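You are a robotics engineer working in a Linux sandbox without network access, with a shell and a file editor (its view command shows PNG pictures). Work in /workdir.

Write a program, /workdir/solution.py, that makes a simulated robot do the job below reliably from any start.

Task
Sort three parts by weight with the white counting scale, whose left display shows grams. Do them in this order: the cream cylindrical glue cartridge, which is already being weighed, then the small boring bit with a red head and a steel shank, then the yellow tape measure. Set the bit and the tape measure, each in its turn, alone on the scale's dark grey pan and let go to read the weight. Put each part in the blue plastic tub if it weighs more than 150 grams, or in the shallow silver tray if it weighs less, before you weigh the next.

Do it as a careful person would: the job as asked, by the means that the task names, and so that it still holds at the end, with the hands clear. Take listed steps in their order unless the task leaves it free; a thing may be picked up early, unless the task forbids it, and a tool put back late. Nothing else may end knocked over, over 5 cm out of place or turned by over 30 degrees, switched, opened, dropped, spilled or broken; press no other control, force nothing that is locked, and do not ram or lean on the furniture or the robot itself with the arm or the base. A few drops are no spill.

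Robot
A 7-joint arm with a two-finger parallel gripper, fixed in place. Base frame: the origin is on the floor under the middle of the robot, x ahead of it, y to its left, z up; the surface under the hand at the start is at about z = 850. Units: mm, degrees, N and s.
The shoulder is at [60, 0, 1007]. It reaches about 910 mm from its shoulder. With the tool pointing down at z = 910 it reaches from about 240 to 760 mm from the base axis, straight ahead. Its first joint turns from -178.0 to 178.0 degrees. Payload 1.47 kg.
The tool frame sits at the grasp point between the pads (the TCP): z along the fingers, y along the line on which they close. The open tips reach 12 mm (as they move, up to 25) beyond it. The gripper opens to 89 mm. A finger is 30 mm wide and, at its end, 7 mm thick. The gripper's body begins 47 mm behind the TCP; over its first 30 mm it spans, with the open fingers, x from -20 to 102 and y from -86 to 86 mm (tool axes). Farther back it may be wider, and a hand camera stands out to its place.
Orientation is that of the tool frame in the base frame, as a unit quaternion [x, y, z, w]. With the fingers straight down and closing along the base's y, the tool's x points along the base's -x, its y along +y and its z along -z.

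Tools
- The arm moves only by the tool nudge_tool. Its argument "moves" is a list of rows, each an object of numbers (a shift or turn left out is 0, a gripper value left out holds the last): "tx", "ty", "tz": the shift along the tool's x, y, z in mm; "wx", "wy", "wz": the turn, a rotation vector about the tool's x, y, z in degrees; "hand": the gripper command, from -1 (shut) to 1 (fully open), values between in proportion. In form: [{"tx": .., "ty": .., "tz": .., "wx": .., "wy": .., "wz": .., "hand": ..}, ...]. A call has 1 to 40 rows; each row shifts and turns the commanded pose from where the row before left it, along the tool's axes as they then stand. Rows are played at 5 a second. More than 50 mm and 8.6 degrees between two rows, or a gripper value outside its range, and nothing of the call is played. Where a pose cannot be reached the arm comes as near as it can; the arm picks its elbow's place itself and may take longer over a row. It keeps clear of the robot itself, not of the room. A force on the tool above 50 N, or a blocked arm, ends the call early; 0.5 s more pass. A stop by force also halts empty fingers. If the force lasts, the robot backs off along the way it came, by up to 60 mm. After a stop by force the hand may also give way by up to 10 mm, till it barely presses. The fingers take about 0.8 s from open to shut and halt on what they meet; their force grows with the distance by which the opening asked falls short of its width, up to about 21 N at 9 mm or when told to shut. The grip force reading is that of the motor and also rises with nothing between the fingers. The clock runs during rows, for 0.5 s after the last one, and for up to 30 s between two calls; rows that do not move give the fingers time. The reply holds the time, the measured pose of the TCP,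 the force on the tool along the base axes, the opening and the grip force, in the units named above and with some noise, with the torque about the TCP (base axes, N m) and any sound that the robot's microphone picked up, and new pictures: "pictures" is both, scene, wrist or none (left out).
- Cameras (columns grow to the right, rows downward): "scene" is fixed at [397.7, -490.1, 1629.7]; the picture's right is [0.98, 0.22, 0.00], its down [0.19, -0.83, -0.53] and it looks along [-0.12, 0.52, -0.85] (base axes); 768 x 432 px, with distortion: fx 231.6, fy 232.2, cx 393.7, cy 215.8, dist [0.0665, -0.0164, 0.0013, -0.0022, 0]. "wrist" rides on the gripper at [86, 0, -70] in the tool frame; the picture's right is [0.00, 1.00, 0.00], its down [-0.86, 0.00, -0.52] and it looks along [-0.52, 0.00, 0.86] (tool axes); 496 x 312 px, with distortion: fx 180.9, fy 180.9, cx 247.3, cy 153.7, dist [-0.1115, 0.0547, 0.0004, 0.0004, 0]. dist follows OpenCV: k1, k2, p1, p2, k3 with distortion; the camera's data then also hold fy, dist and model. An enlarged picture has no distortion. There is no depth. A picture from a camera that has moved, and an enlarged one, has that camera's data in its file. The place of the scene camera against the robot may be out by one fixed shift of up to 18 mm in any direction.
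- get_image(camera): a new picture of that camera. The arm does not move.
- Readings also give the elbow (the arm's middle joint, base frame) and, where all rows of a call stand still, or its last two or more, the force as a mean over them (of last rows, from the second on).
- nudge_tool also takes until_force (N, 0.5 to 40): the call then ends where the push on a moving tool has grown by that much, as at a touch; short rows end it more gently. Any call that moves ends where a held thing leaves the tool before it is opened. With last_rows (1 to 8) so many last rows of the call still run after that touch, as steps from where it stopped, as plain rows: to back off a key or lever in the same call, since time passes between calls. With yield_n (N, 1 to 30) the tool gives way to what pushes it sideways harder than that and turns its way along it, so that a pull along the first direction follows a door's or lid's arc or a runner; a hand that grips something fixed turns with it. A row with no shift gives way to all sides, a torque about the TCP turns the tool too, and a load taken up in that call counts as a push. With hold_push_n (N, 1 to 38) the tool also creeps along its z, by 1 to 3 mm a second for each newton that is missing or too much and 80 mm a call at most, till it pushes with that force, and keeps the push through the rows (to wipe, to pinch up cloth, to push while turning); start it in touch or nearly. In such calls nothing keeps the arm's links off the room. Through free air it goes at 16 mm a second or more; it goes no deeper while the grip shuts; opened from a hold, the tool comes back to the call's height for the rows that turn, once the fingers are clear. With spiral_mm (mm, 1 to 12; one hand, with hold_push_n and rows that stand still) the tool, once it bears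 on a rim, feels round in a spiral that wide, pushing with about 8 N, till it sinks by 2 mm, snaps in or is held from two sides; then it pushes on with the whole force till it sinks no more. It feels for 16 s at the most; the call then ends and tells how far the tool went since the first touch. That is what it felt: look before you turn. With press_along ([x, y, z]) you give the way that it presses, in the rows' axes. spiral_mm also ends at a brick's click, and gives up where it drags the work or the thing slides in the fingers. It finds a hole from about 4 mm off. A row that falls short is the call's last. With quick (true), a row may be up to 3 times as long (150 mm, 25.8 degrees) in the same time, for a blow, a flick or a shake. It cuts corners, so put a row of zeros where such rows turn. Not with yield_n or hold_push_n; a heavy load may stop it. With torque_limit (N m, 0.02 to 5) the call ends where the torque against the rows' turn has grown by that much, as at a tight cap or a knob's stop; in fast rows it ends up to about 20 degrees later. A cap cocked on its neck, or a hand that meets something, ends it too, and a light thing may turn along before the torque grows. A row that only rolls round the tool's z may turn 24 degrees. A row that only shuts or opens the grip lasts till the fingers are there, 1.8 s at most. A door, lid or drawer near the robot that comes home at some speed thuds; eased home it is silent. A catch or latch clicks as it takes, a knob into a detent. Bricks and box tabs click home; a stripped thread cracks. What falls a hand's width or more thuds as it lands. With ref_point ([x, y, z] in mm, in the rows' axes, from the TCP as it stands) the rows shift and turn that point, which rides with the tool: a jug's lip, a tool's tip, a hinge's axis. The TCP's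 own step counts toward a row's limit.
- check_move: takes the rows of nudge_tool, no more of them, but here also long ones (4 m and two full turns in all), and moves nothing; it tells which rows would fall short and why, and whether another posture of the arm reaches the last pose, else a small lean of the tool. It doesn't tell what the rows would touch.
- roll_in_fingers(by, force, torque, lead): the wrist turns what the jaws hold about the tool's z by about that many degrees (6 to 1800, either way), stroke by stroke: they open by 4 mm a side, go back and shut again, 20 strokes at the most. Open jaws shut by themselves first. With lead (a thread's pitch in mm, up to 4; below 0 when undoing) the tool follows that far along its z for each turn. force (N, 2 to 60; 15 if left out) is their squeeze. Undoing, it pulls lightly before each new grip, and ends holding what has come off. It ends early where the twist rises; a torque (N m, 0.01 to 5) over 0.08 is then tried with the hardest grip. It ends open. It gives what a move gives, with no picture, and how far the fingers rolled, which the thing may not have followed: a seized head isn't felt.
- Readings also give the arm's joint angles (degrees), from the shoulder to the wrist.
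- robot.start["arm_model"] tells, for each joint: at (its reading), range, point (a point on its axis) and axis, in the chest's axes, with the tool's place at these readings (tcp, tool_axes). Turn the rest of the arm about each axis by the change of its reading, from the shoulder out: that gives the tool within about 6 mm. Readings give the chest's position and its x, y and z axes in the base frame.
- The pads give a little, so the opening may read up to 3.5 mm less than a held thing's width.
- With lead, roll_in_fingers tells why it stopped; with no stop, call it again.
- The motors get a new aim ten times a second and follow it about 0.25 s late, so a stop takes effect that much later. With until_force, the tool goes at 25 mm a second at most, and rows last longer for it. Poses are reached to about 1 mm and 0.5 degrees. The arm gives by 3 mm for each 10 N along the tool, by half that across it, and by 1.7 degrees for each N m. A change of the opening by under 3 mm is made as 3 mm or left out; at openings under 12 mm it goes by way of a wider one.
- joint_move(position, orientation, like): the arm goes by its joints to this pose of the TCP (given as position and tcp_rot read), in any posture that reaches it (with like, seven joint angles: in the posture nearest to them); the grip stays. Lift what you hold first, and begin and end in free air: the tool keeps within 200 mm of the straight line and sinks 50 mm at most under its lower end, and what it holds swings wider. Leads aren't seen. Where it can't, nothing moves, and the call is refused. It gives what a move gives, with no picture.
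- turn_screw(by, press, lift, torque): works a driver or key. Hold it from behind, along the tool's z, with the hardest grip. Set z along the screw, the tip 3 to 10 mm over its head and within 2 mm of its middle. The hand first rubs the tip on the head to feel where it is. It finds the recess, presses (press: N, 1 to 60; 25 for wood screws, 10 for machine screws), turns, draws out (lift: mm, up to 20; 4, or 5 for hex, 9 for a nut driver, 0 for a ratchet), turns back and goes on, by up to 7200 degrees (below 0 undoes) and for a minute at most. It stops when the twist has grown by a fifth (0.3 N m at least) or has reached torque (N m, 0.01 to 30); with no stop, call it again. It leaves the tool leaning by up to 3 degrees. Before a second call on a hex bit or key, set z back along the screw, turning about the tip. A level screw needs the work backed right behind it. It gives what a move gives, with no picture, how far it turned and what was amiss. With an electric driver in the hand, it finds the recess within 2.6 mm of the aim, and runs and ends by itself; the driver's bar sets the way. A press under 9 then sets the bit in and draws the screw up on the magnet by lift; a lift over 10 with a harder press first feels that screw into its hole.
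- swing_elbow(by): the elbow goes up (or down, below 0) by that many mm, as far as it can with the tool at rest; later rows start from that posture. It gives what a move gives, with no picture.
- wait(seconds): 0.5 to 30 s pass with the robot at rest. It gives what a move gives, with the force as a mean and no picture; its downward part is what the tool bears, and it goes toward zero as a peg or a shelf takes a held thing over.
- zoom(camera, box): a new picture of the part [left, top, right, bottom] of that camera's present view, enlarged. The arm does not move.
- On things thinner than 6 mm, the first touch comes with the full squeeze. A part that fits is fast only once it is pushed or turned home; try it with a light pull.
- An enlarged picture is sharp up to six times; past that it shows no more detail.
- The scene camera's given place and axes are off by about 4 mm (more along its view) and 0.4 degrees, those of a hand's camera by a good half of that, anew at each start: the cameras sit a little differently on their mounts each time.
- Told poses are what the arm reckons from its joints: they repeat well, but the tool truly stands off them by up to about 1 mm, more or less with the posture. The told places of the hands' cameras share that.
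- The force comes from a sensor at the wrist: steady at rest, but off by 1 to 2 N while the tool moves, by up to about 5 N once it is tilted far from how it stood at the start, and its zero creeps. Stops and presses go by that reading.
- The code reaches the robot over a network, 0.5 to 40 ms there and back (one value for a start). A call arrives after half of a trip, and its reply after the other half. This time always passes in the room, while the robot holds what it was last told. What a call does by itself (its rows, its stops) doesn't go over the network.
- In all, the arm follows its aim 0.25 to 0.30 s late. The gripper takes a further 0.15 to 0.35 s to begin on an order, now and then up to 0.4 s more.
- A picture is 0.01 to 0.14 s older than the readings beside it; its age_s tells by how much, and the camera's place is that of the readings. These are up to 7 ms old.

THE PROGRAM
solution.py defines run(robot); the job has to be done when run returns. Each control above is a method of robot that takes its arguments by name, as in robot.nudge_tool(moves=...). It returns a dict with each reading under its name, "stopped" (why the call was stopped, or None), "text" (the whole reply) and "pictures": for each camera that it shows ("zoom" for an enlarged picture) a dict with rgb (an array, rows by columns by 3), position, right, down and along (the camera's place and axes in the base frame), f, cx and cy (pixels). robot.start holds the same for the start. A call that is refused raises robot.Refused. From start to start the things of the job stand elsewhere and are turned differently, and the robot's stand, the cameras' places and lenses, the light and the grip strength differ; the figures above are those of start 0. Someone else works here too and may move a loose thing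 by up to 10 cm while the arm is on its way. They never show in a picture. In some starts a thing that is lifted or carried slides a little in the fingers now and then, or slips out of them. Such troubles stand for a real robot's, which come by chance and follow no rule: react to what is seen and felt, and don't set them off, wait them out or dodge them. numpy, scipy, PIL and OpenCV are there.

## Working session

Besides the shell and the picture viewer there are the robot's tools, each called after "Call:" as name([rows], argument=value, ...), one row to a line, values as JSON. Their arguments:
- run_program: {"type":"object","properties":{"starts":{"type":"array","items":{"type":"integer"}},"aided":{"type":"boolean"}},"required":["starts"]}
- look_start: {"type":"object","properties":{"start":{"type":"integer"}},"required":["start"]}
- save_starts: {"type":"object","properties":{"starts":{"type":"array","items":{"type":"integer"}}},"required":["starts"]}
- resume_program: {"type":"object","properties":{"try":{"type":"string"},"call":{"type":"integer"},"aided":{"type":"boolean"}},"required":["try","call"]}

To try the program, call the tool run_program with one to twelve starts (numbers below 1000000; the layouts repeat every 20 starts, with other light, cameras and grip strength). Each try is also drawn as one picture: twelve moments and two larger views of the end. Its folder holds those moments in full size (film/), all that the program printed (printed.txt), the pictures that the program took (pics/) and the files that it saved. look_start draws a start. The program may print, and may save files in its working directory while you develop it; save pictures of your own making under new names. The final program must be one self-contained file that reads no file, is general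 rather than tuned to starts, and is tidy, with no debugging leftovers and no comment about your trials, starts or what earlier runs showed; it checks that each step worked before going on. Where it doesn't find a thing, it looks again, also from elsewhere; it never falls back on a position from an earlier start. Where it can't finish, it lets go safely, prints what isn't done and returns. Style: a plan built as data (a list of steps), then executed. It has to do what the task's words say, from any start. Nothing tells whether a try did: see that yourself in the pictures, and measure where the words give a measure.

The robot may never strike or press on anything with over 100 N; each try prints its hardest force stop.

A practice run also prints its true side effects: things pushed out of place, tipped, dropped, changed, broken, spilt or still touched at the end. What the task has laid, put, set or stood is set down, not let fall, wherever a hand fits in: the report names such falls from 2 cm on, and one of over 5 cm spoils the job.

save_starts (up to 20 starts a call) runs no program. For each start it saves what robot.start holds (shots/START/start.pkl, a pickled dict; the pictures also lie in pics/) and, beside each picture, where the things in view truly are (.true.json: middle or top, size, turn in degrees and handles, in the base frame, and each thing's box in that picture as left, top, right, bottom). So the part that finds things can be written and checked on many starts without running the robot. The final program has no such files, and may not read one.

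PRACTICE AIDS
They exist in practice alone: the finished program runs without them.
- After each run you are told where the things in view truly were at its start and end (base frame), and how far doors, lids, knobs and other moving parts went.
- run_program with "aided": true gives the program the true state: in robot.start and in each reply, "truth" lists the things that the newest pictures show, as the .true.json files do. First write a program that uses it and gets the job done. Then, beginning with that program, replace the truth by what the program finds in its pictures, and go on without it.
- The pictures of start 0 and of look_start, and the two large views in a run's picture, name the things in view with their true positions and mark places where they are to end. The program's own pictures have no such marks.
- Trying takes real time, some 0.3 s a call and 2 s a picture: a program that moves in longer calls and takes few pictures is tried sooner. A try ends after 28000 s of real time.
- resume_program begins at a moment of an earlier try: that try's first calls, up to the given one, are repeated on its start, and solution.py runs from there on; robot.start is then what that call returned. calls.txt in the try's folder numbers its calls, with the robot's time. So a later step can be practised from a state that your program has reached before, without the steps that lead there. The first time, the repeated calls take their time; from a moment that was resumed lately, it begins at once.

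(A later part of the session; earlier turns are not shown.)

View /workdir/runs/043_start4909/film.png

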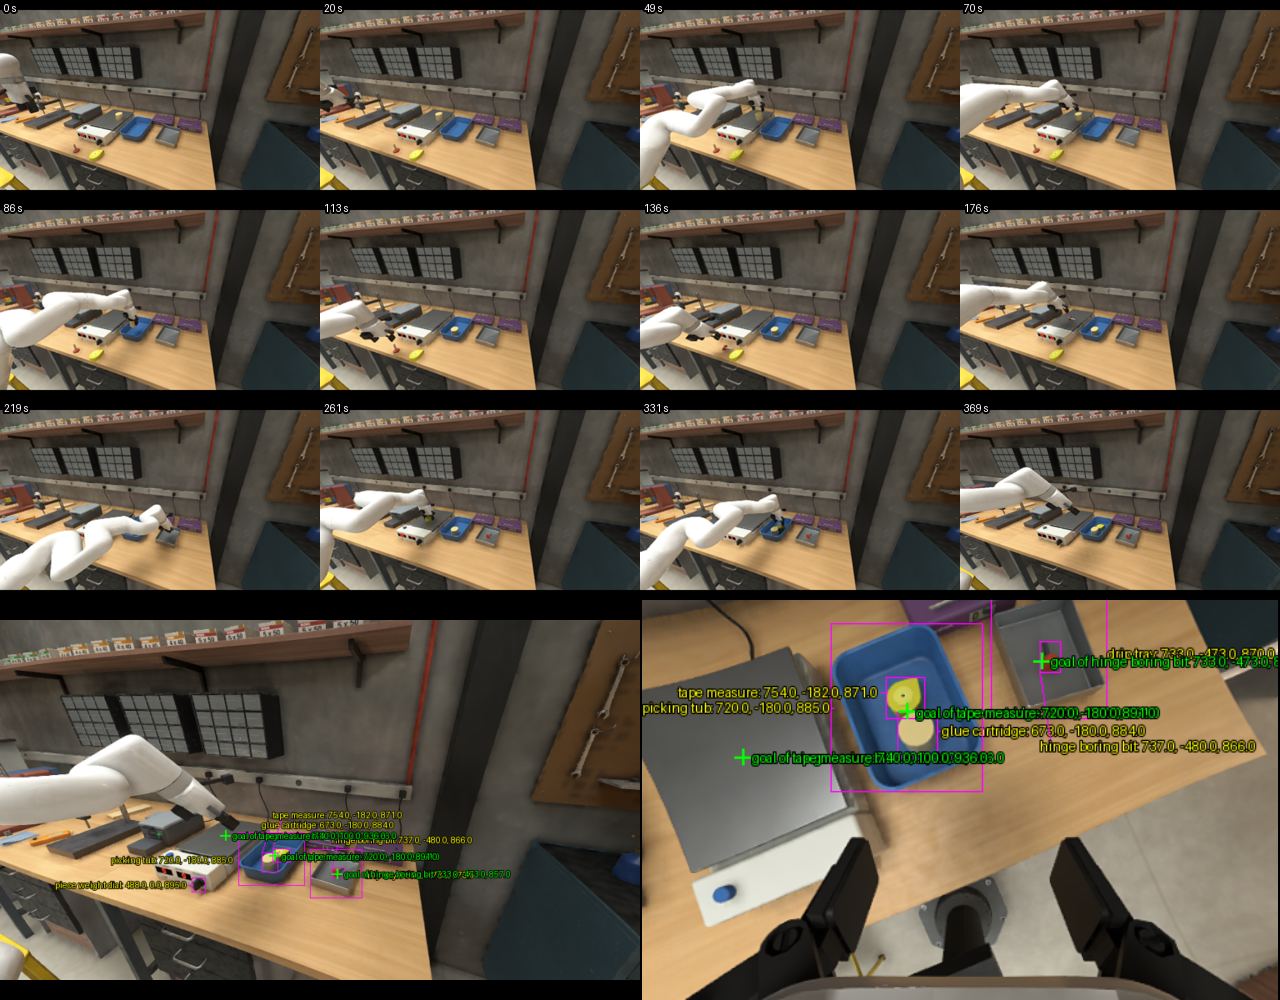

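```bash
cd /workdir; sed -n 900,1230p solution.py
```

```text
        def measure(points):
            layer = np.clip((points[..., 2] - level) // self.LAYER, 0, len(layers) - 1).astype(int)
            return layers[(layer, *self.cells(points))].min(-1)
        return measure

    def headroom(self):
        """A function giving how far points are above everything near them."""
        heights = cv2.dilate(self.heights(), disc(5))
        return lambda points: (points[..., 2] - heights[self.cells(points)]).min(-1)


# --------------------------------------------------------------------- arm

class Arm:
    """Moves of the arm and the gripper, with the latest readings."""

    def __init__(self, robot):
        self.robot = robot
        self.reading = robot.start
        self.fell_short = False

    @property
    def opening(self):
        return self.reading["grip_width"]

    @property
    def wound_up(self):
        """Whether the upper arm or the forearm has rolled far over, or a move has fallen short."""
        angles = self.reading["joint angles"]
        return self.fell_short or max(abs(angles[2]), abs(angles[4])) > 110

    @property
    def rotation(self):
        return Rotation.from_quat(self.reading["tcp_rot"])

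    @property
    def pose(self):
        x, y, z = self.rotation.as_matrix().T
        return HandPose(np.array(self.reading["position"], float), np.degrees(np.arctan2(y[0], -y[1])),
                        np.degrees(np.arctan2(x[2], -z[2])))

    def rows(self, path):
        position, rotation, rows = self.pose.position, self.rotation, []
        for pose in path:
            goal = Rotation.from_matrix(pose.axes.T)
            steps = [*rotation.inv().apply(pose.position - position), *(rotation.inv() * goal).as_rotvec(degrees=True)]
            rows.append(dict(zip(("tx", "ty", "tz", "wx", "wy", "wz"), map(float, steps))))
            position, rotation = pose.position, goal
        return rows

    def play(self, rows, **options):
        self.reading = self.robot.nudge_tool(moves=rows, **options)
        return self.reading["stopped"]

    def follow(self, path, gently=False):
        """Travel through closely spaced poses with a soft start and stop."""
        step, turn = (24, 5.0) if gently else (40, 7.5)
        effort = np.cumsum([0] + [max(np.linalg.norm(b.position - a.position) / step,
                                      np.hypot(wrap(b.yaw - a.yaw), b.pitch - a.pitch) / turn, 1e-6)
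                                  for a, b in zip(path, path[1:])])
        count = int(effort[-1]) + 3
        speeds = np.minimum(np.minimum(np.arange(count), np.arange(count)[::-1]) + 1, 3) / 3
        marks = np.cumsum(speeds) / speeds.sum() * effort[-1]
        table = np.array([(*pose.position, pose.yaw, pose.pitch) for pose in path])
        table[:, 3] = np.unwrap(table[:, 3], period=360)
        table = np.array([np.interp(marks, effort, column) for column in table.T]).T
        stops = [HandPose(row[:3], row[3], row[4]) for row in table]
        for first in range(0, count, 38):
            stopped = self.play(self.rows(stops[first:first + 38]) + [{"tx": 0.0}] * 2)
            if stopped:
                raise Setback(stopped)
        if np.linalg.norm(self.reading["wrist_force"]) > 12:
            raise Setback("the hand touches something")
        if np.linalg.norm(self.pose.position - path[-1].position) > 12:
            self.fell_short = True
            raise Setback("the arm fell short")

    def go(self, goal, gently=False):
        self.follow([self.pose, goal], gently)

    def feel(self, goal, force, step):
        """Creep straight to a pose; returns why it stopped early, or None."""
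        start = self.pose.position
        count = int(np.clip(np.linalg.norm(goal.position - start) / step + 1, 1, 40))
        path = [replace(goal, position=p) for p in np.linspace(start, goal.position, count + 1)[1:]]
        return self.play(self.rows(path), until_force=force)

    def unwind(self, goal):
        """Reach a pose with the elbow up and the wrist in the middle of its range."""
        self.reading = self.robot.joint_move(
            position=goal.position.tolist(), orientation=Rotation.from_matrix(goal.axes.T).as_quat().tolist(),
            like=[float(azimuth(goal.position)), -27, 0, 120, 0, 52, float(-goal.twist)])
        self.fell_short = False

    def raise_elbow(self):
        """Undo the elbow's sideways drift, which uses up the wrist's range."""
        pose = self.pose
        across = heading(azimuth(pose.position - WRIST_LENGTH * pose.axes[2]) + 90)
        if abs((self.reading["elbow"] - SHOULDER) @ across) > 70:
            self.reading = self.robot.swing_elbow(by=200)

    def set_opening(self, opening):
        self.play([{"hand": float(np.clip(2 * opening / FULL_OPENING - 1, -1, 1))}])

    def rest(self, seconds=0.5):
        """Stand still; returns the upward force on the tool."""
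        self.reading = self.robot.wait(seconds=seconds)
        return self.reading["mean force"][2]


# --------------------------------------------------------------------- job

class Job:
    """The steps of the plan and the skills that they share."""

    def __init__(self, robot):
        self.robot = robot
        self.arm = Arm(robot)
        self.bench = Bench()
        self.wood = {}
        self.mount = np.zeros(6)
        self.grams = {}
        self.load = None
        self.lookouts = []
        self.looked_round = []
        self.blocked = []     # hand poses that met something
        self.fallen = set()   # parts that were not set down where they are

    # ---- steps

    def survey(self):
        """Find the bench, the scale and the two bins."""
        pictures = self.robot.start["pictures"]
        self.wood = {camera: wood_chroma(pictures[camera]) for camera in ("wrist", "scene")}
        views = [self.view_of(pictures["wrist"])]
        self.bench.find_top(views + [View(pictures["scene"], self.wood["scene"])])
        spots = self.bench.ground[self.bench.top]
        spots = spots[np.linalg.norm(spots - SHOULDER, axis=1) < 850]
        self.lookouts = [lookout(angle) for angle in np.linspace(*np.percentile(azimuth(spots.T), (8, 92)), 5)]
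        detours = cycle((0, 70, 35, 105))

        def attempt():
            detour = next(detours)
            self.arm.unwind(self.lookouts[0].further_out(detour))
            for pose in self.lookouts:
                self.arm.go(pose.further_out(detour))
                views.append(self.look())
            self.bench.find_top(views)
            missing = [name for name in STATIONS if not self.bench.find_station(name, views)]
            if missing:
                raise Setback("cannot find the " + " or the ".join(missing))
        self.persist(attempt)
        self.mount = self.bench.calibrate(views)
        for view in views:
            self.bench.carve(view)
        for name in STANCES:
            self.note_part(name, views)

    def weigh(self, name):
        """Have the part lie free and wholly on the pan, and read its weight."""
        def attempt():
            self.locate(name)
            if not self.on_pan(name) or name in self.fallen:
                self.transfer(name, "scale")
                self.locate(name)
            if not self.on_pan(name):
                raise Setback("it is not on the pan")
            grams = self.read_scale()
            self.locate(name)
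            if not self.on_pan(name) or grams == 0:
                raise Setback("it did not stay on the pan")
            self.grams[name] = grams
        self.persist(attempt)
        print(f"{name}: {self.grams[name]} g, for the {self.bin_for(name)}")

    def sort(self, name):
        """Put the part in the bin that its weight calls for, and see that it is there."""
        def attempt():
            self.locate(name)
            if not self.in_bin(name) or name in self.fallen:
                self.transfer(name, self.bin_for(name))
            self.inspect(self.bin_for(name))
            self.locate(name)
            if not self.in_bin(name):
                raise Setback("it is not in its bin")
        self.persist(attempt)

    def confirm(self):
        """Look at every part once more, and put right any that has strayed."""
        for name in reversed(self.grams):
            self.sort(name)

    def finish(self):
        """Set down whatever is still held and take the hand clear."""
        try:
            self.recover()
            if self.lookouts:
                self.travel(min(self.lookouts, key=lambda pose: abs(pose.yaw - azimuth(self.arm.pose.position))))
        except (Setback, self.robot.Refused) as trouble:
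            print(f"could not take the hand clear: {trouble}")

    # ---- judging

    def bin_for(self, name):
        return "tub" if self.grams[name] > LIMIT_GRAMS else "tray"

    def on_pan(self, name):
        """Whether the pan bears all of the part: none of it may lean on the housing."""
        part = self.bench.parts[name]
        front = to_local(part.middle, self.bench.stations["scale"])[0] - part.stance.radius
        return self.bench.station_under(part.middle) == "scale" and front > HOUSING_END + 7

    def in_bin(self, name):
        part = self.bench.parts[name]
        return self.bench.station_under(part.middle) == self.bin_for(name) and part.pose[2] < BENCH_Z + 35

    def persist(self, attempt):
        for left in reversed(range(ATTEMPTS)):
            try:
                return attempt()
            except (Setback, self.robot.Refused) as trouble:
                print(f"trying again: {trouble}")
            try:
                self.recover()
                hand = self.arm.pose.position
                for name, pose in list(self.bench.stations.items()):
                    if name in BINS and np.linalg.norm((pose[:3] - hand)[:2]) < 220:
                        self.inspect(name)
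            except (Setback, self.robot.Refused) as trouble:
                print(f"while backing off: {trouble}")
            if left == 1 and self.fallen:
                print("not set down again after its fall: " + ", ".join(self.fallen))
                self.fallen.clear()
        raise GiveUp("too many failed attempts")

    def recover(self):
        """End up empty-handed, with open fingers, above the things on the bench."""
        if self.load and self.gripping():
            self.put_back()
        if self.load:
            self.end_carry()
        self.arm.set_opening(self.arm.opening + RELEASE)
        self.withdraw()
        self.arm.rest(1.5)

    def put_back(self):
        """Lower the load where it was taken from, or else where it is."""
        try:
            self.travel(self.load.grip.hover)
        except Setback as trouble:
            print(f"cannot take the {self.load.name} back: {trouble}")
        self.lower(self.arm.pose.at_height(BENCH_Z))

    def withdraw(self):
        """Rise straight up until there is room to open the fingers fully."""
        self.arm.go(self.raised(self.arm.pose, self.bench.headroom(), hand_points(FULL_OPENING)), gently=True)
        self.arm.set_opening(FULL_OPENING)

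    # ---- looking

    def view_of(self, picture):
        bodies = finger_blocks(self.arm.opening) + ([self.load.body] if self.load else [])
        return View(picture, self.wood["wrist"], [self.arm.pose.carry(body) for body in bodies]).remount(self.mount)

    def look(self):
        view = self.view_of(self.robot.get_image(camera="wrist")["pictures"]["wrist"])
        if len(self.bench.stations) == len(STATIONS):
            self.bench.carve(view)
        return view

    def note_part(self, name, views):
        """Record where a part shows best in any one of the views; returns whether it shows at all."""
        sighting = best_of(self.bench.find_part(name, [view]) for view in views)
        if sighting:
            self.bench.parts[name] = sighting
        return sighting is not None

    def viewpoints(self, point, distance):
        """Hand poses that look at a point, first from above and then aslant."""
        headroom, points, taken = self.bench.headroom(), self.moving_points(), []
        for twist, wanted in ((0, 25), (0, 55), (60, 45), (-60, 45)):
            for pitch in sorted(range(-15, 70, 10), key=lambda p: abs(p - wanted - 1)):
                pose = HandPose(point, azimuth(point) + twist, pitch)
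                slant = np.radians(pitch - CAMERA_LEAN + 10)
                camera = point - distance * (np.sin(slant) * heading(pose.yaw) - np.cos(slant) * UP)
                pose = self.raised(replace(pose, position=camera - CAMERA_IN_TOOL @ pose.axes), headroom, points)
                if pose.in_reach() and pose.droop() > 0 and not any(map(pose.resembles, taken)):
                    taken.append(pose)
                    yield pose
                    break

    def look_round(self, point):
        """Look past a point from both sides, to learn how high its neighbours are; returns False if done before."""
        if any(np.linalg.norm(point - other) < 30 for other in self.looked_round):
            return False
        for side in (-1, 1):
            for pose in self.viewpoints(point + 230 * heading(azimuth(point) + 100 * side), 280):
                self.travel(pose)
                self.look()
                break
        self.looked_round.append(point)
        return True

    def inspect(self, name):
        """Find a bin afresh, first where it was last seen."""
        middle = self.bench.stations[name][:3] + UP * STATIONS[name].height
        for pose in [*self.viewpoints(middle, 330), *self.lookouts]:
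            self.travel(pose)
            if self.bench.find_station(name, [self.look()]):
                return
        raise Setback(f"the {name} is not to be seen")

    def locate(self, name, enough=0.55):
        """Find a part from close by: where it was last seen, else anywhere on the bench."""
        best = self.examine(name, enough) if name in self.bench.parts else None
        for _ in range(2):
            if (best is None or best.match < 0.45) and self.search(name):
                best = best_of([best, self.examine(name, enough)])
        if best is None:
            raise Setback(f"the {name} is not to be seen")
        self.bench.parts[name] = best
        return best

    def examine(self, name, enough):
        """Look at a part's place from more and more sides, until its outline matches well enough."""
        views, sighting = [], None
        for pose in self.viewpoints(self.bench.parts[name].middle, 210):
            self.travel(pose)
            views.append(self.look())
            sighting = self.bench.find_part(name, views)
```

```bash
cd /workdir; sed -n 1230,1550p solution.py
```

```text
            sighting = self.bench.find_part(name, views)
            if sighting and sighting.match > enough:
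                break
        return sighting if sighting and views[0].pixel_size(sighting.middle) < 1.8 else None

    def search(self, name):
        """Look over the bench and into the bins until a part shows."""
        if self.note_part(name, [self.look()]):
            return True
        scene = View(self.robot.get_image(camera="scene")["pictures"]["scene"], self.wood["scene"])
        if self.note_part(name, [scene]):
            return True
        over_stations = [pose for station in self.bench.stations.values()
                         for pose in self.viewpoints(station[:3], 380)]
        for pose in self.lookouts + over_stations:
            self.travel(pose)
            if self.note_part(name, [self.look()]):
                return True
        self.bench.widen_search()
        return False

    def read_scale(self):
        """The grams on the left display, once two pictures in a row agree."""
        scale = self.bench.stations["scale"]
        window = to_base(GRAMS_WINDOW.mean(0), scale)
        headroom, points = self.bench.headroom(), self.moving_points()
        side = 1 if self.arm.pose.twist >= 0 else -1
        grid = to_base(np.linspace(GRAMS_WINDOW[[0, 3]], GRAMS_WINDOW[[1, 2]], 8).reshape(-1, 3), scale)
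        stands = (115, 120, side), (115, 120, -side), (70, 150, side), (150, 100, -side), (70, 150, -side)
        for out, up, sign in stands:
            position = window + np.array([-out, -55 * sign, up]) @ frame(scale[3])
            twist = np.clip(wrap(scale[3] - azimuth(position)) + sign * 128, 5 - MAX_TWIST, MAX_TWIST - 5)
            pose = self.raised(HandPose(position, azimuth(position) + twist, 0), headroom, points)
            if not pose.in_reach():
                continue
            self.travel(pose)
            camera, previous = self.look(), None
            pixels = camera.project(grid)
            box = np.clip([pixels.min(0) - 18, pixels.max(0) + 18], 0, camera.shape[::-1]).astype(int)
            for _ in range(4 if camera.sees(pixels).all() else 0):
                picture = self.robot.zoom(camera="wrist", box=box.ravel().tolist())["pictures"]["zoom"]
                ink = window_ink(Camera(picture), scale)
                grams = None if ink is None else read_number(ink)
                if grams is not None and grams == previous:
                    return grams
                previous = grams
                self.arm.rest()
        raise Setback("the display cannot be read")

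    # ---- planning

    def moving_points(self):
        points = hand_points(self.arm.opening)
        return np.vstack([points, self.load.body]) if self.load else points

    @staticmethod
    def raised(pose, headroom, points, margin=25):
        """The pose, lifted as far as it takes to hover over what is below."""
        return pose.at_height(pose.position[2] + max(margin - headroom(pose.carry(points)), 0))

    def travel(self, goal):
        """Go to a pose, with the arm in its usual posture."""
        if self.arm.wound_up and not self.load:
            self.straighten()
        self.arm.raise_elbow()
        self.arch_to(goal)

    def arch_to(self, goal):
        """Move in an arch that clears everything on the way, with the wrist bent and the elbow off the mast."""
        start, headroom, points = self.arm.pose, self.bench.headroom(), self.moving_points()
        turn = wrap(azimuth(goal.position) - azimuth(start.position)) + goal.twist - start.twist
        line = [HandPose(start.position + s * (goal.position - start.position), start.yaw + s * turn,
                         start.pitch + s * (goal.pitch - start.pitch)) for s in np.linspace(0, 1, 41)]
        least_droop = min(start.droop(), goal.droop(), MIN_DROOP) - 3
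        least_room = min(start.elbow_room(), goal.elbow_room(), MIN_ELBOW_ROOM + 10) - 3

        def lowest_level(pose):
            z = self.raised(pose, headroom, points).position[2]
            while z < FREE_Z and pose.at_height(z).droop() < least_droop:
                z += 10
            return z

        def reachable(pose):
            while pose.elbow_room() < least_room:
                pose = pose.further_out(3)
            while pose.stretch() > 644 and np.hypot(*(pose.position - SHOULDER)[:2]) > 300:
                pose = pose.further_out(-3)
            return pose

        for _ in range(2):
            levels = np.array([lowest_level(pose) for pose in line])
            arch = np.minimum(np.maximum.accumulate(levels), np.maximum.accumulate(levels[::-1])[::-1])
            line = [reachable(pose.at_height(z)) for pose, z in zip(line, arch)]
        self.arm.follow([start, *line, goal], gently=self.load is not None)

    def straighten(self):
        """Bring the arm back to its usual posture, high above the bench."""
        above = lookout(azimuth(self.arm.pose.position))
        try:
            self.arch_to(replace(above, yaw=self.arm.pose.yaw))
        except Setback:
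            if self.arm.pose.position[2] < FREE_Z - 80:
                raise
        self.arm.unwind(above)

    def pose_cost(self, pose, gap):
        cramp = 0.03 * max(25 - gap, 0) ** 2 + 6 * max(5 - gap, 0)
        strain = 0.02 * abs(pose.twist) + 0.7 * max(MIN_DROOP - pose.droop(), 0)
        return cramp + strain + 25 * sum(map(pose.resembles, self.blocked))

    def best_grip(self, name, target):
        """The grip that best suits both the part's place and the target."""
        part = self.bench.parts[name]
        clearance, headroom = self.bench.clearance(part.pose[2], name), self.bench.headroom()
        open_hand, foot = hand_points(FULL_OPENING), part.pose[:3]
        ways = [(hold.penalty + 0.12 * pitch, hold, pitch)
                for plain in part.stance.holds for hold in plain.variants() for pitch in PITCHES]
        best, best_total = None, np.inf
        for penalty, hold, pitch in sorted(ways, key=lambda way: way[0]):
            if penalty >= best_total:
                break
            points, grips = closing_points(hold), []
            for yaw in [part.pose[3] + h for h in hold.headings] or azimuth(foot) + np.arange(-130, 131, 10):
                pose = hold.pose(foot, yaw, pitch)
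                hover = self.raised(pose.at_height(foot[2] + part.stance.height + 45), headroom, open_hand)
                if pose.in_reach() and hover.in_reach():
                    askew = abs((yaw - part.pose[3] + 45) % 90 - 45) if hold.headings else 0
                    cost = penalty + 0.08 * askew + self.pose_cost(pose, clearance(pose.carry(points)))
                    grips.append(Visit(cost, hold, foot, pose, hover))
            grip = min(grips, key=lambda visit: visit.cost, default=None)
            landing = grip and grip.cost < best_total and self.best_landing(name, part.stance, grip, target)
            if landing and grip.cost + landing.cost < best_total:
                best, best_total = grip, grip.cost + landing.cost
        if best is None:
            raise Setback(f"the {name} is out of reach")
        return best

    def best_landing(self, name, stance, grip, target, avoid=()):
        """The best way to set a gripped part down at a station, or None."""
        station, station_pose, hold = STATIONS[target], self.bench.stations[target], grip.hold
        clearance, headroom = self.bench.clearance(BENCH_Z + station.floor_height, name), self.bench.headroom()
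        hand, body = hand_points(hold.width + RELEASE), stance.solid(0, 10)
        margin = min(stance.radius, 40) + (35 if target == "scale" else 8)
        x0, x1, y0, y1 = station.floor
        grid = [(x, y) for x in range(-100, 101, 10) for y in range(-60, 61, 20)
                if x0 + margin <= x <= x1 - margin and y0 + margin <= y <= y1 - margin]
        spots = to_base([(*point, station.floor_height) for point in grid], station_pose)
        strays = np.linalg.norm(np.array(grid)[:, None] - station.best_spots, axis=2).min(1)
        for spot in avoid:
            strays += 8 * np.maximum(stance.radius + 20 - np.linalg.norm(spots - spot, axis=1), 0)
        own_gaps = clearance(spots[:, None] + body)
        options = []
        for twist in range(-90, 91, 15):
            local = hold.pose(np.zeros(3), azimuth(station_pose) + twist, grip.pose.pitch)
            gaps = np.minimum(own_gaps + 8, clearance(spots[:, None] + local.carry(hand)))
            for spot, gap, stray in zip(spots, gaps, strays):
                pose = replace(local, position=local.position + spot)
                options.append((self.pose_cost(pose, gap) + 0.1 * stray, spot, pose))
        for cost, spot, pose in sorted(options, key=lambda option: option[0]):
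            if pose.in_reach():
                points = np.vstack([hand, (spot + stance.hanging(hold) - pose.position) @ pose.axes.T])
                over_rim = pose.at_height(pose.position[2] + station.height - station.floor_height + 30)
                hover = self.raised(over_rim, headroom, points)
                if hover.in_reach():
                    return Visit(cost, hold, spot, pose, hover)
        return None

    # ---- handling

    def transfer(self, name, target):
        """Move a located part to a station without tilting it."""
        self.pick(name, self.approach(name, target))
        self.place(target)

    def approach(self, name, target):
        """Choose a grip, hover over the part, and see that this is still as it was found."""
        part = self.bench.parts[name]
        if part.match < SURE:
            part = self.locate(name, SURE)
        for _ in range(4):
            grip = self.best_grip(name, target)
            if grip.cost > TIGHT and self.look_round(part.middle):
                grip = self.best_grip(name, target)
            self.travel(grip.hover)
            seen = self.bench.find_part(name, [self.look()])
            if not (seen and seen.agrees(part)):
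                # It has been moved, or something hides it from here.
                seen = self.locate(name, SURE)
                if not seen.agrees(part):
                    part = seen
                    continue
                self.travel(grip.hover)
            self.bench.parts[name] = best_of([part, seen])
            foot = self.bench.parts[name].pose[:3]
            pose = grip.hold.pose(foot, grip.pose.yaw, grip.pose.pitch)
            return Visit(grip.cost, grip.hold, foot, pose, pose.at_height(grip.hover.position[2]))
        raise Setback(f"the {name} does not stay put")

    def pick(self, name, grip):
        """Go down round a part, grip it and lift it."""
        part = self.bench.parts[name]
        self.arm.set_opening(grip.hold.opening)
        self.arm.go(grip.hover, gently=True)
        self.blocked.append(grip.pose)
        self.bench.doubted.append(part)
        if self.arm.feel(grip.pose, 5, 5) and self.arm.pose.position[2] > grip.pose.position[2] + 4:
            raise Setback("the fingers met something on the way down")
        self.arm.set_opening(0)
        # Taken askew, a part meets the pads with its corners, unless it turns square in them.
        widest = max(grip.hold.width, part.width_along(grip.pose.axes[1]) if grip.hold.headings else 0)
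        slack = 6 if part.match > SURE else 27
        if not max(grip.hold.width - slack, 6) <= self.arm.opening <= widest + slack:
            raise Setback(f"the fingers closed to {self.arm.opening} mm")
        self.load = Load(name, self.bench.parts.pop(name), grip, self.arm.opening)
        self.blocked.pop()
        self.bench.doubted.clear()
        self.carry(self.arm.go, grip.hover, gently=True)
        source = self.bench.station_under(grip.spot)
        if source in BINS and not self.still_there(source, if_hidden=True):
            self.blocked.append(grip.pose)
            raise Setback(f"the {source} came along")
        self.blocked.clear()

    def gripping(self):
        narrow, wide = sorted((self.load.width, self.load.grip.hold.width))
        return max(narrow - 7, 5) < self.arm.opening < wide + 7

    def end_carry(self):
        """Note that the load is somewhere under the hand, and whether it fell there."""
        below = self.arm.pose.position
        pose = np.array([*below[:2], self.bench.level_under(below), 0])
        self.bench.parts[self.load.name] = replace(self.load.part, pose=pose)
        if not self.gripping():
            print(f"the {self.load.name} fell out of the fingers")
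            self.fallen.add(self.load.name)
        self.load = None

    def carry(self, move, *arguments, **options):
        """Make a move with the load, and check that it is still held."""
        try:
            move(*arguments, **options)
        finally:
            if not self.gripping():
                self.end_carry()
        if self.load is None:
            raise Setback("the part slipped out")

    def place(self, target):
        """Carry the load to a station, make sure that this still stands there, and set it down."""
        name, part, grip = self.load.name, self.load.part, self.load.grip
        tried, previous, looked_again = [], 0.0, False
        for _ in range(ATTEMPTS):
            landing = self.best_landing(name, part.stance, grip, target, tried)
            if landing is None:
                raise Setback(f"the {target} is out of reach")
            self.carry(self.travel, landing.hover)
            if target != "scale" and not self.still_there(target, if_hidden=looked_again):
                self.carry(self.refind, target, grip.pose.pitch)
                looked_again = True
                continue
            self.carry(self.lower, landing.pose)
            # An early touch is an obstacle, unless it recurs elsewhere: then the part has slid down.
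            shortfall = self.arm.pose.position[2] - landing.pose.position[2]
            slid = shortfall < max(part.stance.longest_slide(grip.hold), 40) + 6 and abs(shortfall - previous) < 4
            if shortfall < 14 or slid:
                break
            previous = shortfall
            tried.append(landing.spot)
            self.blocked.append(landing.pose)
            self.carry(self.arm.go, landing.hover, gently=True)
        else:
            raise Setback(f"the {name} cannot be set down")
        self.arm.set_opening(self.load.width + RELEASE)
        yaw = part.pose[3] + landing.pose.yaw - grip.pose.yaw
        self.bench.parts[name] = replace(part, pose=np.append(landing.spot, yaw))
        self.load = None
        self.fallen.discard(name)
        self.blocked.clear()
        self.withdraw()

    def still_there(self, name, if_hidden):
        """Whether the bin's rim is where it is believed to be, or the given answer if too little of it shows."""
        view, station, before = self.look(), STATIONS[name], self.bench.stations[name]
        target = (view, signed_distance(view.colours[station.colour]), station.body, station.height - 5)
        pose, match, shown = fit(before, [target], 2)
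        rim = to_base(station.body, pose) - to_base(station.body, before)
        return if_hidden if shown < 0.2 else match > 0.45 and np.linalg.norm(rim, axis=1).max() < 12

    def refind(self, name, pitch):
        """Find a bin again from higher up, without tilting the load."""
        middle = self.bench.stations[name]
        views = []
        for radius, twist in ((40, 0), (60, 60), (60, -60)):
            pose = HandPose(middle[:3] + UP * 250 - radius * heading(azimuth(middle)), azimuth(middle) + twist, pitch)
            while not pose.in_reach() and pose.stretch() > 400:
                pose = replace(pose, position=pose.position - 10 * heading(azimuth(middle)))
            self.travel(pose)
            views.append(self.look())
            if self.bench.find_station(name, views):
                return

    def lower(self, rest):
        """Sink with the load until a surface bears it, which should be at the given pose."""
        touched = np.inf
        while self.arm.feel(rest.at_height(rest.position[2] - 25), 2.5, 3) and self.gripping():
            height = self.arm.pose.position[2]
            if height < rest.position[2] + 3 or height > touched - 1.5:
                return
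            touched = height


def run(robot):
    job = Job(robot)
    for index, (action, part) in enumerate(PLAN):
        try:
            getattr(job, action)(*([part] if part else []))
        except (GiveUp, Setback, robot.Refused) as trouble:
            print(f"stopped: {trouble}")
            print("not done: " + ", ".join(f"{a} {p or ''}".strip() for a, p in PLAN[index:]))
            break
    job.finish()
```

Call:
run_program(starts=[6010,6111,6212,6313,6414,6515,6616,6717,6818,6919])

```text
start 6010: the program ran to its end; ended at 266 s after 147 calls; force stops 0; side effects: none; picture: runs/044_start6010/film.png
truly, at the start (base frame, mm): glue cartridge middle [640.0, 167.0, 966.0], turned -18.0 degrees; picking tub middle [720.0, -130.0, 885.0], turned -180.0 degrees; hinge boring bit middle [477.0, 325.0, 881.0], turned -69.0 degrees; scale pan top [740.0, 150.0, 936.0], turned -90.0 degrees; drip tray middle [519.0, -527.0, 870.0], turned 42.0 degrees; tape measure middle [415.0, -236.0, 867.0], turned -107.0 degrees; piece weight dial middle [488.0, 50.0, 895.0], turned to -0.0 degrees (shut -60.0, open 60.0)
truly, at the end (base frame, mm): glue cartridge middle [672.0, -128.0, 884.0], turned -60.0 degrees; picking tub middle [720.0, -130.0, 885.0], turned -180.0 degrees; hinge boring bit middle [519.0, -528.0, 885.0], turned 133.0 degrees; scale pan top [740.0, 150.0, 936.0], turned -90.0 degrees; drip tray middle [519.0, -527.0, 870.0], turned 42.0 degrees; tape measure middle [761.0, -131.0, 871.0], turned -133.0 degrees; piece weight dial middle [488.0, 50.0, 895.0], turned to -0.0 degrees (shut -60.0, open 60.0); tare button middle [540.0, 240.0, 944.0], slid to -0.0 (shut 0.0, open 4.0); scale pan middle [740.0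, 150.0, 930.0], slid to -0.0 (shut -2.0, open 8.0); counting scale middle [700.0, 150.0, 894.0], turned -90.0 degrees
truly, parts that move: piece weight dial turns from -60 (shut) to 60 (open) degrees: -0 at the start, -0 to -0 on the way, -0 at the end; tare button slides from 0 (shut) to 4 (open) mm: -0 at the start, -0 to -0 on the way, -0 at the end; scale pan slides from -2 (shut) to 8 (open) mm: 0.2 at the start, -0 to 0.2 on the way, -0 at the end; print button slides from 0 (shut) to 4 (open) mm: -0 at the start, -0 to -0 on the way, -0 at the end; printer lid turns from 0 (shut) to 95 (open) degrees: -0 at the start, -0 to -0 on the way, -0 at the end; repair wax stick drawer slides from 0 (shut) to 440 (open) mm: 0 at the start, 0 to 0 on the way, 0 at the end
glue cartridge: 197 g, for the tub
boring bit: 90 g, for the tray
tape measure: 200 g, for the tub

start 6111: the program ran to its end; ended at 293 s after 158 calls; force stops 0; side effects: none; picture: runs/044_start6111/film.png
truly, at the start (base frame, mm): glue cartridge middle [648.0, 65.0, 966.0], turned -82.0 degrees; picking tub middle [620.0, -180.0, 885.0], turned -180.0 degrees; hinge boring bit middle [305.0, 557.0, 881.0], turned -94.0 degrees; scale pan top [640.0, 100.0, 936.0], turned -90.0 degrees; drip tray middle [435.0, -454.0, 870.0], turned -48.0 degrees; tape measure middle [342.0, -144.0, 867.0], turned -118.0 degrees; tare button middle [440.0, 190.0, 944.0], slid to -0.0 (shut 0.0, open 4.0); print button middle [554.0, 415.0, 931.0], slid to -0.0 (shut 0.0, open 4.0); piece weight dial middle [388.0, 0.0, 895.0], turned to -0.0 degrees (shut -60.0, open 60.0); scale pan middle [640.0, 100.0, 930.0], slid to 0.2 (shut -2.0, open 8.0); counting scale middle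 [600.0, 100.0, 894.0], turned -90.0 degrees; printer lid middle [669.0, 470.0, 966.0], turned to -0.0 degrees (shut 0.0, open 95.0)
truly, at the end (base frame, mm): glue cartridge middle [571.0, -178.0, 884.0], turned -106.0 degrees; picking tub middle [620.0, -180.0, 885.0], turned -180.0 degrees; hinge boring bit middle [436.0, -452.0, 885.0], turned 149.0 degrees; scale pan top [640.0, 100.0, 936.0], turned -90.0 degrees; drip tray middle [435.0, -454.0, 870.0], turned -48.0 degrees; tape measure middle [664.0, -179.0, 871.0], turned -125.0 degrees; piece weight dial middle [388.0, 0.0, 895.0], turned to -0.0 degrees (shut -60.0, open 60.0); scale pan middle [640.0, 100.0, 930.0], slid to -0.0 (shut -2.0, open 8.0); counting scale middle [600.0, 100.0, 894.0], turned -90.0 degrees
truly, parts that move: tare button slides from 0 (shut) to 4 (open) mm: -0 at the start, -0 to -0 on the way, -0 at the end; print button slides from 0 (shut) to 4 (open) mm: -0 at the start, -0 to -0 on the way, -0 at the end; piece weight dial turns from -60 (shut) to 60 (open) degrees: -0 at the start, -0 to -0 on the way, -0 at the end; scale pan slides from -2 (shut) to 8 (open) mm: 0.2 at the start, -0 to 0.4 on the way, -0 at the end; printer lid turns from 0 (shut) to 95 (open) degrees: -0 at the start, -0 to -0 on the way, -0 at the end; third bottom right small parts cabinet drawer slides from 0 (shut) to 125 (open) mm: 0 at the start, 0 to 0 on the way, 0 at the end; third bottom third small parts cabinet drawer slides from 0 (shut) to 125 (open) mm: 0 at the start, 0 to 0 on the way, 0 at the end; third third right small parts cabinet drawer slides from 0 (shut) to 125 (open) mm: 0 at the start, 0 to 0 on the way, 0 at the end
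glue cartridge: 197 g, for the tub
boring bit: 90 g, for the tray
tape measure: 200 g, for the tub

start 6212: the program ran to its end; ended at 338 s after 185 calls; force stops 0; side effects: none; picture: runs/044_start6212/film.png
truly, at the start (base frame, mm): glue cartridge middle [652.0, 249.0, 966.0], turned -106.0 degrees; picking tub middle [615.0, -250.0, 885.0], turned -75.0 degrees; hinge boring bit middle [573.0, 394.0, 881.0], turned 68.0 degrees; scale pan top [640.0, 150.0, 936.0], turned -90.0 degrees; drip tray middle [527.0, -540.0, 870.0], turned -130.0 degrees; tape measure middle [434.0, -224.0, 867.0], turned 102.0 degrees; tare button middle [440.0, 240.0, 944.0], slid to -0.0 (shut 0.0, open 4.0); piece weight dial middle [388.0, 50.0, 895.0], turned to -0.0 degrees (shut -60.0, open 60.0); scale pan middle [640.0, 150.0, 930.0], slid to 0.2 (shut -2.0, open 8.0); counting scale middle [600.0, 150.0, 894.0], turned -90.0 degrees; print button middle [554.0, 465.0, 931.0], slid to -0.0 (shut 0.0, open 4.0)
truly, at the end (base frame, mm): glue cartridge middle [603.0, -203.0, 884.0], turned -178.0 degrees; picking tub middle [615.0, -250.0, 885.0], turned -75.0 degrees; hinge boring bit middle [526.0, -542.0, 885.0], turned -13.0 degrees; scale pan top [640.0, 150.0, 936.0], turned -90.0 degrees; drip tray middle [527.0, -540.0, 870.0], turned -130.0 degrees; tape measure middle [627.0, -297.0, 871.0], turned 138.0 degrees; piece weight dial middle [388.0, 50.0, 895.0], turned to -0.0 degrees (shut -60.0, open 60.0)
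truly, parts that move: tare button slides from 0 (shut) to 4 (open) mm: -0 at the start, -0 to -0 on the way, -0 at the end; piece weight dial turns from -60 (shut) to 60 (open) degrees: -0 at the start, -0 to -0 on the way, -0 at the end; scale pan slides from -2 (shut) to 8 (open) mm: 0.2 at the start, -0 to 0.2 on the way, -0 at the end; print button slides from 0 (shut) to 4 (open) mm: -0 at the start, -0 to -0 on the way, -0 at the end; third bottom right small parts cabinet drawer slides from 0 (shut) to 125 (open) mm: 0 at the start, 0 to 0 on the way, 0 at the end; third bottom third small parts cabinet drawer slides from 0 (shut) to 125 (open) mm: 0 at the start, 0 to 0 on the way, 0 at the end; printer lid turns from 0 (shut) to 95 (open) degrees: -0 at the start, -0 to -0 on the way, -0 at the end; repair wax stick drawer slides from 0 (shut) to 440 (open) mm: 0 at the start, 0 to 0 on the way, 0 at the end
glue cartridge: 197 g, for the tub
boring bit: 90 g, for the tray
tape measure: 200 g, for the tub

start 6313: the program ran to its end; ended at 299 s after 159 calls; force stops 0; side effects: none; picture: runs/044_start6313/film.png
truly, at the start (base frame, mm): glue cartridge middle [528.0, 694.0, 966.0], turned -55.0 degrees; picking tub middle [641.0, 180.0, 885.0], turned 35.0 degrees; hinge boring bit middle [32.0, 713.0, 881.0], turned -100.0 degrees; scale pan top [453.0, 594.0, 936.0], turned -45.0 degrees; drip tray middle [856.0, 0.0, 870.0], turned 63.0 degrees; tape measure middle [345.0, 272.0, 867.0], turned 112.0 degrees; tare button middle [247.0, 516.0, 944.0], slid to -0.0 (shut 0.0, open 4.0); piece weight dial middle [345.0, 345.0, 895.0], turned to -0.0 degrees (shut -60.0, open 60.0)
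truly, at the end (base frame, mm): glue cartridge middle [671.0, 227.0, 884.0], turned -33.0 degrees; picking tub middle [641.0, 180.0, 885.0], turned 35.0 degrees; hinge boring bit middle [857.0, 0.0, 885.0], turned -180.0 degrees; scale pan top [453.0, 594.0, 936.0], turned -45.0 degrees; drip tray middle [856.0, 0.0, 870.0], turned 63.0 degrees; tape measure middle [608.0, 160.0, 871.0], turned 76.0 degrees; piece weight dial middle [345.0, 345.0, 895.0], turned to -0.0 degrees (shut -60.0, open 60.0)
truly, parts that move: tare button slides from 0 (shut) to 4 (open) mm: -0 at the start, -0 to -0 on the way, -0 at the end; piece weight dial turns from -60 (shut) to 60 (open) degrees: -0 at the start, -0 to -0 on the way, -0 at the end; scale pan slides from -2 (shut) to 8 (open) mm: 0.2 at the start, -0 to 0.2 on the way, -0 at the end; print button slides from 0 (shut) to 4 (open) mm: -0 at the start, -0 to -0 on the way, -0 at the end; third bottom third small parts cabinet drawer slides from 0 (shut) to 125 (open) mm: 0 at the start, 0 to 0 on the way, 0 at the end; third bottom right small parts cabinet drawer slides from 0 (shut) to 125 (open) mm: 0 at the start, 0 to 0 on the way, 0 at the end; third bottom second small parts cabinet drawer slides from 0 (shut) to 125 (open) mm: 0 at the start, 0 to 0 on the way, 0 at the end; third bottom left small parts cabinet drawer slides from 0 (shut) to 125 (open) mm: 0 at the start, 0 to 0 on the way, 0 at the end
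glue cartridge: 197 g, for the tub
boring bit: 90 g, for the tray
tape measure: 200 g, for the tub

start 6414: the program ran to its end; ended at 335 s after 184 calls; force stops 0; side effects: none; picture: runs/044_start6414/film.png
truly, at the start (base frame, mm): glue cartridge middle [551.0, 149.0, 967.0], turned 114.0 degrees; picking tub middle [636.0, -159.0, 885.0], turned -4.0 degrees; hinge boring bit middle [465.0, 494.0, 881.0], turned 169.0 degrees; scale pan top [690.0, 100.0, 936.0], turned -90.0 degrees; drip tray middle [554.0, -450.0, 870.0], turned -100.0 degrees; tape measure middle [398.0, -139.0, 867.0], turned 172.0 degrees; piece weight dial middle [438.0, 0.0, 895.0], turned to -0.0 degrees (shut -60.0, open 60.0)
truly, at the end (base frame, mm): glue cartridge middle [687.0, -162.0, 884.0], turned 85.0 degrees; picking tub middle [636.0, -159.0, 885.0], turned -4.0 degrees; hinge boring bit middle [556.0, -450.0, 885.0], turned 102.0 degrees; scale pan top [690.0, 100.0, 936.0], turned -90.0 degrees; drip tray middle [554.0, -450.0, 870.0], turned -100.0 degrees; tape measure middle [598.0, -156.0, 871.0], turned 134.0 degrees; piece weight dial middle [438.0, 0.0, 895.0], turned to -0.0 degrees (shut -60.0, open 60.0)
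truly, parts that move: piece weight dial turns from -60 (shut) to 60 (open) degrees: -0 at the start, -0 to -0 on the way, -0 at the end; tare button slides from 0 (shut) to 4 (open) mm: -0 at the start, -0 to -0 on the way, -0 at the end; scale pan slides from -2 (shut) to 8 (open) mm: 0.1 at the start, -0 to 0.2 on the way, -0 at the end; print button slides from 0 (shut) to 4 (open) mm: -0 at the start, -0 to -0 on the way, -0 at the end; printer lid turns from 0 (shut) to 95 (open) degrees: -0 at the start, -0 to -0 on the way, -0 at the end; repair wax stick drawer slides from 0 (shut) to 440 (open) mm: 0 at the start, 0 to 0 on the way, 0 at the end; gauge plunger slides from 0 (shut) to 45 (open) mm: -0 at the start, -0 to -0 on the way, -0 at the end; third bottom third small parts cabinet drawer slides from 0 (shut) to 125 (open) mm: 0 at the start, 0 to 0 on the way, 0 at the end
the glue cartridge fell out of the fingers
trying again: stopped in row 6: the held thing left the tool; the commanded pose is now the measured one
glue cartridge: 200 g, for the tub
boring bit: 90 g, for the tray
tape measure: 200 g, for the tub

start 6515: the program ran to its end; ended at 306 s after 169 calls; force stops 0; side effects: none; picture: runs/044_start6515/film.png
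truly, at the start (base frame, mm): glue cartridge middle [549.0, 5.0, 967.0], turned 157.0 degrees; picking tub middle [670.0, -180.0, 885.0], turned -180.0 degrees; hinge boring bit middle [385.0, 465.0, 881.0], turned 36.0 degrees; scale pan top [690.0, 100.0, 936.0], turned -90.0 degrees; drip tray middle [463.0, -611.0, 870.0], turned 169.0 degrees; tape measure middle [398.0, -198.0, 867.0], turned 60.0 degrees; piece weight dial middle [438.0, 0.0, 895.0], turned to -0.0 degrees (shut -60.0, open 60.0)
truly, at the end (base frame, mm): glue cartridge middle [620.0, -180.0, 884.0], turned 133.0 degrees; picking tub middle [670.0, -180.0, 885.0], turned -180.0 degrees; hinge boring bit middle [434.0, -605.0, 885.0], turned -76.0 degrees; scale pan top [690.0, 100.0, 936.0], turned -90.0 degrees; drip tray middle [463.0, -611.0, 870.0], turned 169.0 degrees; tape measure middle [720.0, -181.0, 871.0], turned 56.0 degrees; piece weight dial middle [438.0, 0.0, 895.0], turned to -0.0 degrees (shut -60.0, open 60.0)
truly, parts that move: piece weight dial turns from -60 (shut) to 60 (open) degrees: -0 at the start, -0 to -0 on the way, -0 at the end; tare button slides from 0 (shut) to 4 (open) mm: -0 at the start, -0 to -0 on the way, -0 at the end; scale pan slides from -2 (shut) to 8 (open) mm: 0.1 at the start, -0 to 0.2 on the way, -0 at the end; print button slides from 0 (shut) to 4 (open) mm: -0 at the start, -0 to -0 on the way, -0 at the end; printer lid turns from 0 (shut) to 95 (open) degrees: -0 at the start, -0 to -0 on the way, -0 at the end; repair wax stick drawer slides from 0 (shut) to 440 (open) mm: 0 at the start, 0 to 0 on the way, 0 at the end; third bottom right small parts cabinet drawer slides from 0 (shut) to 125 (open) mm: 0 at the start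, 0 to 0 on the way, 0 at the end
glue cartridge: 200 g, for the tub
boring bit: 90 g, for the tray
tape measure: 200 g, for the tub

start 6616: the program ran to its end; ended at 309 s after 167 calls; force stops 0; side effects: none; picture: runs/044_start6616/film.png
truly, at the start (base frame, mm): glue cartridge middle [570.0, 164.0, 966.0], turned -154.0 degrees; picking tub middle [670.0, -130.0, 885.0], turned -180.0 degrees; hinge boring bit middle [569.0, 341.0, 881.0], turned -113.0 degrees; scale pan top [690.0, 150.0, 936.0], turned -90.0 degrees; drip tray middle [577.0, -609.0, 870.0], turned 34.0 degrees; tape measure middle [364.0, -217.0, 867.0], turned 145.0 degrees; tare button middle [490.0, 240.0, 944.0], slid to -0.0 (shut 0.0, open 4.0); piece weight dial middle [438.0, 50.0, 895.0], turned to -0.0 degrees (shut -60.0, open 60.0)
truly, at the end (base frame, mm): glue cartridge middle [621.0, -129.0, 884.0], turned 164.0 degrees; picking tub middle [670.0, -130.0, 885.0], turned -180.0 degrees; hinge boring bit middle [581.0, -611.0, 885.0], turned 116.0 degrees; scale pan top [690.0, 150.0, 936.0], turned -90.0 degrees; drip tray middle [577.0, -609.0, 870.0], turned 34.0 degrees; tape measure middle [720.0, -129.0, 871.0], turned -147.0 degrees; piece weight dial middle [438.0, 50.0, 895.0], turned to -0.0 degrees (shut -60.0, open 60.0); scale pan middle [690.0, 150.0, 930.0], slid to -0.0 (shut -2.0, open 8.0); tare button middle [490.0, 240.0, 944.0], slid to -0.0 (shut 0.0, open 4.0); counting scale middle [650.0, 150.0, 894.0], turned -90.0 degrees
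truly, parts that move: tare button slides from 0 (shut) to 4 (open) mm: -0 at the start, -0 to -0 on the way, -0 at the end; piece weight dial turns from -60 (shut) to 60 (open) degrees: -0 at the start, -0 to -0 on the way, -0 at the end; scale pan slides from -2 (shut) to 8 (open) mm: 0.2 at the start, -0 to 0.2 on the way, -0 at the end; print button slides from 0 (shut) to 4 (open) mm: -0 at the start, -0 to -0 on the way, -0 at the end; printer lid turns from 0 (shut) to 95 (open) degrees: -0 at the start, -0 to -0 on the way, -0 at the end
glue cartridge: 200 g, for the tub
boring bit: 90 g, for the tray
tape measure: 200 g, for the tub

start 6717: the program ran to its end; ended at 323 s after 179 calls; force stops 0; side effects: none; picture: runs/044_start6717/film.png
truly, at the start (base frame, mm): glue cartridge middle [612.0, 28.0, 966.0], turned -96.0 degrees; picking tub middle [541.0, -229.0, 885.0], turned 102.0 degrees; hinge boring bit middle [531.0, 282.0, 881.0], turned -14.0 degrees; scale pan top [640.0, 100.0, 936.0], turned -90.0 degrees; drip tray middle [446.0, -495.0, 870.0], turned 171.0 degrees; tape measure middle [341.0, -256.0, 867.0], turned 77.0 degrees
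truly, at the end (base frame, mm): glue cartridge middle [551.0, -277.0, 884.0], turned -157.0 degrees; picking tub middle [541.0, -229.0, 885.0], turned 102.0 degrees; hinge boring bit middle [447.0, -495.0, 885.0], turned -160.0 degrees; scale pan top [640.0, 100.0, 936.0], turned -90.0 degrees; drip tray middle [446.0, -495.0, 870.0], turned 171.0 degrees; tape measure middle [536.0, -190.0, 871.0], turned 47.0 degrees; piece weight dial middle [388.0, 0.0, 895.0], turned to -0.0 degrees (shut -60.0, open 60.0)
truly, parts that move: piece weight dial turns from -60 (shut) to 60 (open) degrees: -0 at the start, -0 to -0 on the way, -0 at the end; scale pan slides from -2 (shut) to 8 (open) mm: 0.2 at the start, 0 to 0.2 on the way, -0 at the end; tare button slides from 0 (shut) to 4 (open) mm: -0 at the start, -0 to -0 on the way, -0 at the end; print button slides from 0 (shut) to 4 (open) mm: -0 at the start, -0 to -0 on the way, -0 at the end; printer lid turns from 0 (shut) to 95 (open) degrees: -0 at the start, -0 to -0 on the way, -0 at the end; repair wax stick drawer slides from 0 (shut) to 440 (open) mm: 0 at the start, 0 to 0 on the way, 0 at the end
glue cartridge: 197 g, for the tub
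the glue cartridge fell out of the fingers
trying again: stopped in row 7: the held thing left the tool; the commanded pose is now the measured one
boring bit: 90 g, for the tray
tape measure: 200 g, for the tub

start 6818: the program ran to its end; ended at 273 s after 151 calls; force stops 0; side effects: none; picture: runs/044_start6818/film.png
truly, at the start (base frame, mm): glue cartridge middle [737.0, 190.0, 966.0], turned -24.0 degrees; picking tub middle [670.0, -180.0, 885.0], turned 180.0 degrees; hinge boring bit middle [422.0, 500.0, 881.0], turned -102.0 degrees; scale pan top [690.0, 100.0, 936.0], turned -90.0 degrees; drip tray middle [646.0, -543.0, 870.0], turned -105.0 degrees; tape measure middle [419.0, -211.0, 867.0], turned 83.0 degrees
truly, at the end (base frame, mm): glue cartridge middle [618.0, -181.0, 884.0], turned -41.0 degrees; picking tub middle [670.0, -180.0, 885.0], turned 180.0 degrees; hinge boring bit middle [645.0, -545.0, 885.0], turned 163.0 degrees; scale pan top [690.0, 100.0, 936.0], turned -90.0 degrees; drip tray middle [646.0, -543.0, 870.0], turned -105.0 degrees; tape measure middle [723.0, -182.0, 871.0], turned 41.0 degrees; piece weight dial middle [438.0, 0.0, 895.0], turned to -0.0 degrees (shut -60.0, open 60.0)
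truly, parts that move: piece weight dial turns from -60 (shut) to 60 (open) degrees: -0 at the start, -0 to -0 on the way, -0 at the end; tare button slides from 0 (shut) to 4 (open) mm: -0 at the start, -0 to -0 on the way, -0 at the end; scale pan slides from -2 (shut) to 8 (open) mm: 0.2 at the start, -0 to 0.3 on the way, -0 at the end; print button slides from 0 (shut) to 4 (open) mm: -0 at the start, -0 to -0 on the way, -0 at the end; printer lid turns from 0 (shut) to 95 (open) degrees: -0 at the start, -0 to -0 on the way, -0 at the end
glue cartridge: 197 g, for the tub
boring bit: 90 g, for the tray
tape measure: 200 g, for the tub

start 6919: the program ran to its end; ended at 287 s after 155 calls; force stops 0; side effects: none; picture: runs/044_start6919/film.png
truly, at the start (base frame, mm): glue cartridge middle [652.0, 97.0, 966.0], turned 38.0 degrees; picking tub middle [685.0, -182.0, 885.0], turned -179.0 degrees; hinge boring bit middle [462.0, 225.0, 881.0], turned 18.0 degrees; scale pan top [740.0, 100.0, 936.0], turned -90.0 degrees; drip tray middle [703.0, -429.0, 870.0], turned 26.0 degrees; tape measure middle [411.0, -356.0, 867.0], turned 95.0 degrees; piece weight dial middle [488.0, 0.0, 895.0], turned to -0.0 degrees (shut -60.0, open 60.0)
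truly, at the end (base frame, mm): glue cartridge middle [635.0, -184.0, 884.0], turned 14.0 degrees; picking tub middle [685.0, -182.0, 885.0], turned -179.0 degrees; hinge boring bit middle [675.0, -443.0, 885.0], turned -15.0 degrees; scale pan top [740.0, 100.0, 936.0], turned -90.0 degrees; drip tray middle [703.0, -429.0, 870.0], turned 26.0 degrees; tape measure middle [734.0, -180.0, 871.0], turned -136.0 degrees; piece weight dial middle [488.0, 0.0, 895.0], turned to -0.0 degrees (shut -60.0, open 60.0)
truly, parts that move: piece weight dial turns from -60 (shut) to 60 (open) degrees: -0 at the start, -0 to -0 on the way, -0 at the end; tare button slides from 0 (shut) to 4 (open) mm: -0 at the start, -0 to -0 on the way, -0 at the end; scale pan slides from -2 (shut) to 8 (open) mm: 0.2 at the start, -0 to 0.2 on the way, -0 at the end; print button slides from 0 (shut) to 4 (open) mm: -0 at the start, -0 to -0 on the way, -0 at the end; printer lid turns from 0 (shut) to 95 (open) degrees: -0 at the start, -0 to -0 on the way, -0 at the end; repair wax stick drawer slides from 0 (shut) to 440 (open) mm: 0 at the start, 0 to 0 on the way, 0 at the end
glue cartridge: 197 g, for the tub
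boring bit: 90 g, for the tray
tape measure: 200 g, for the tub
```

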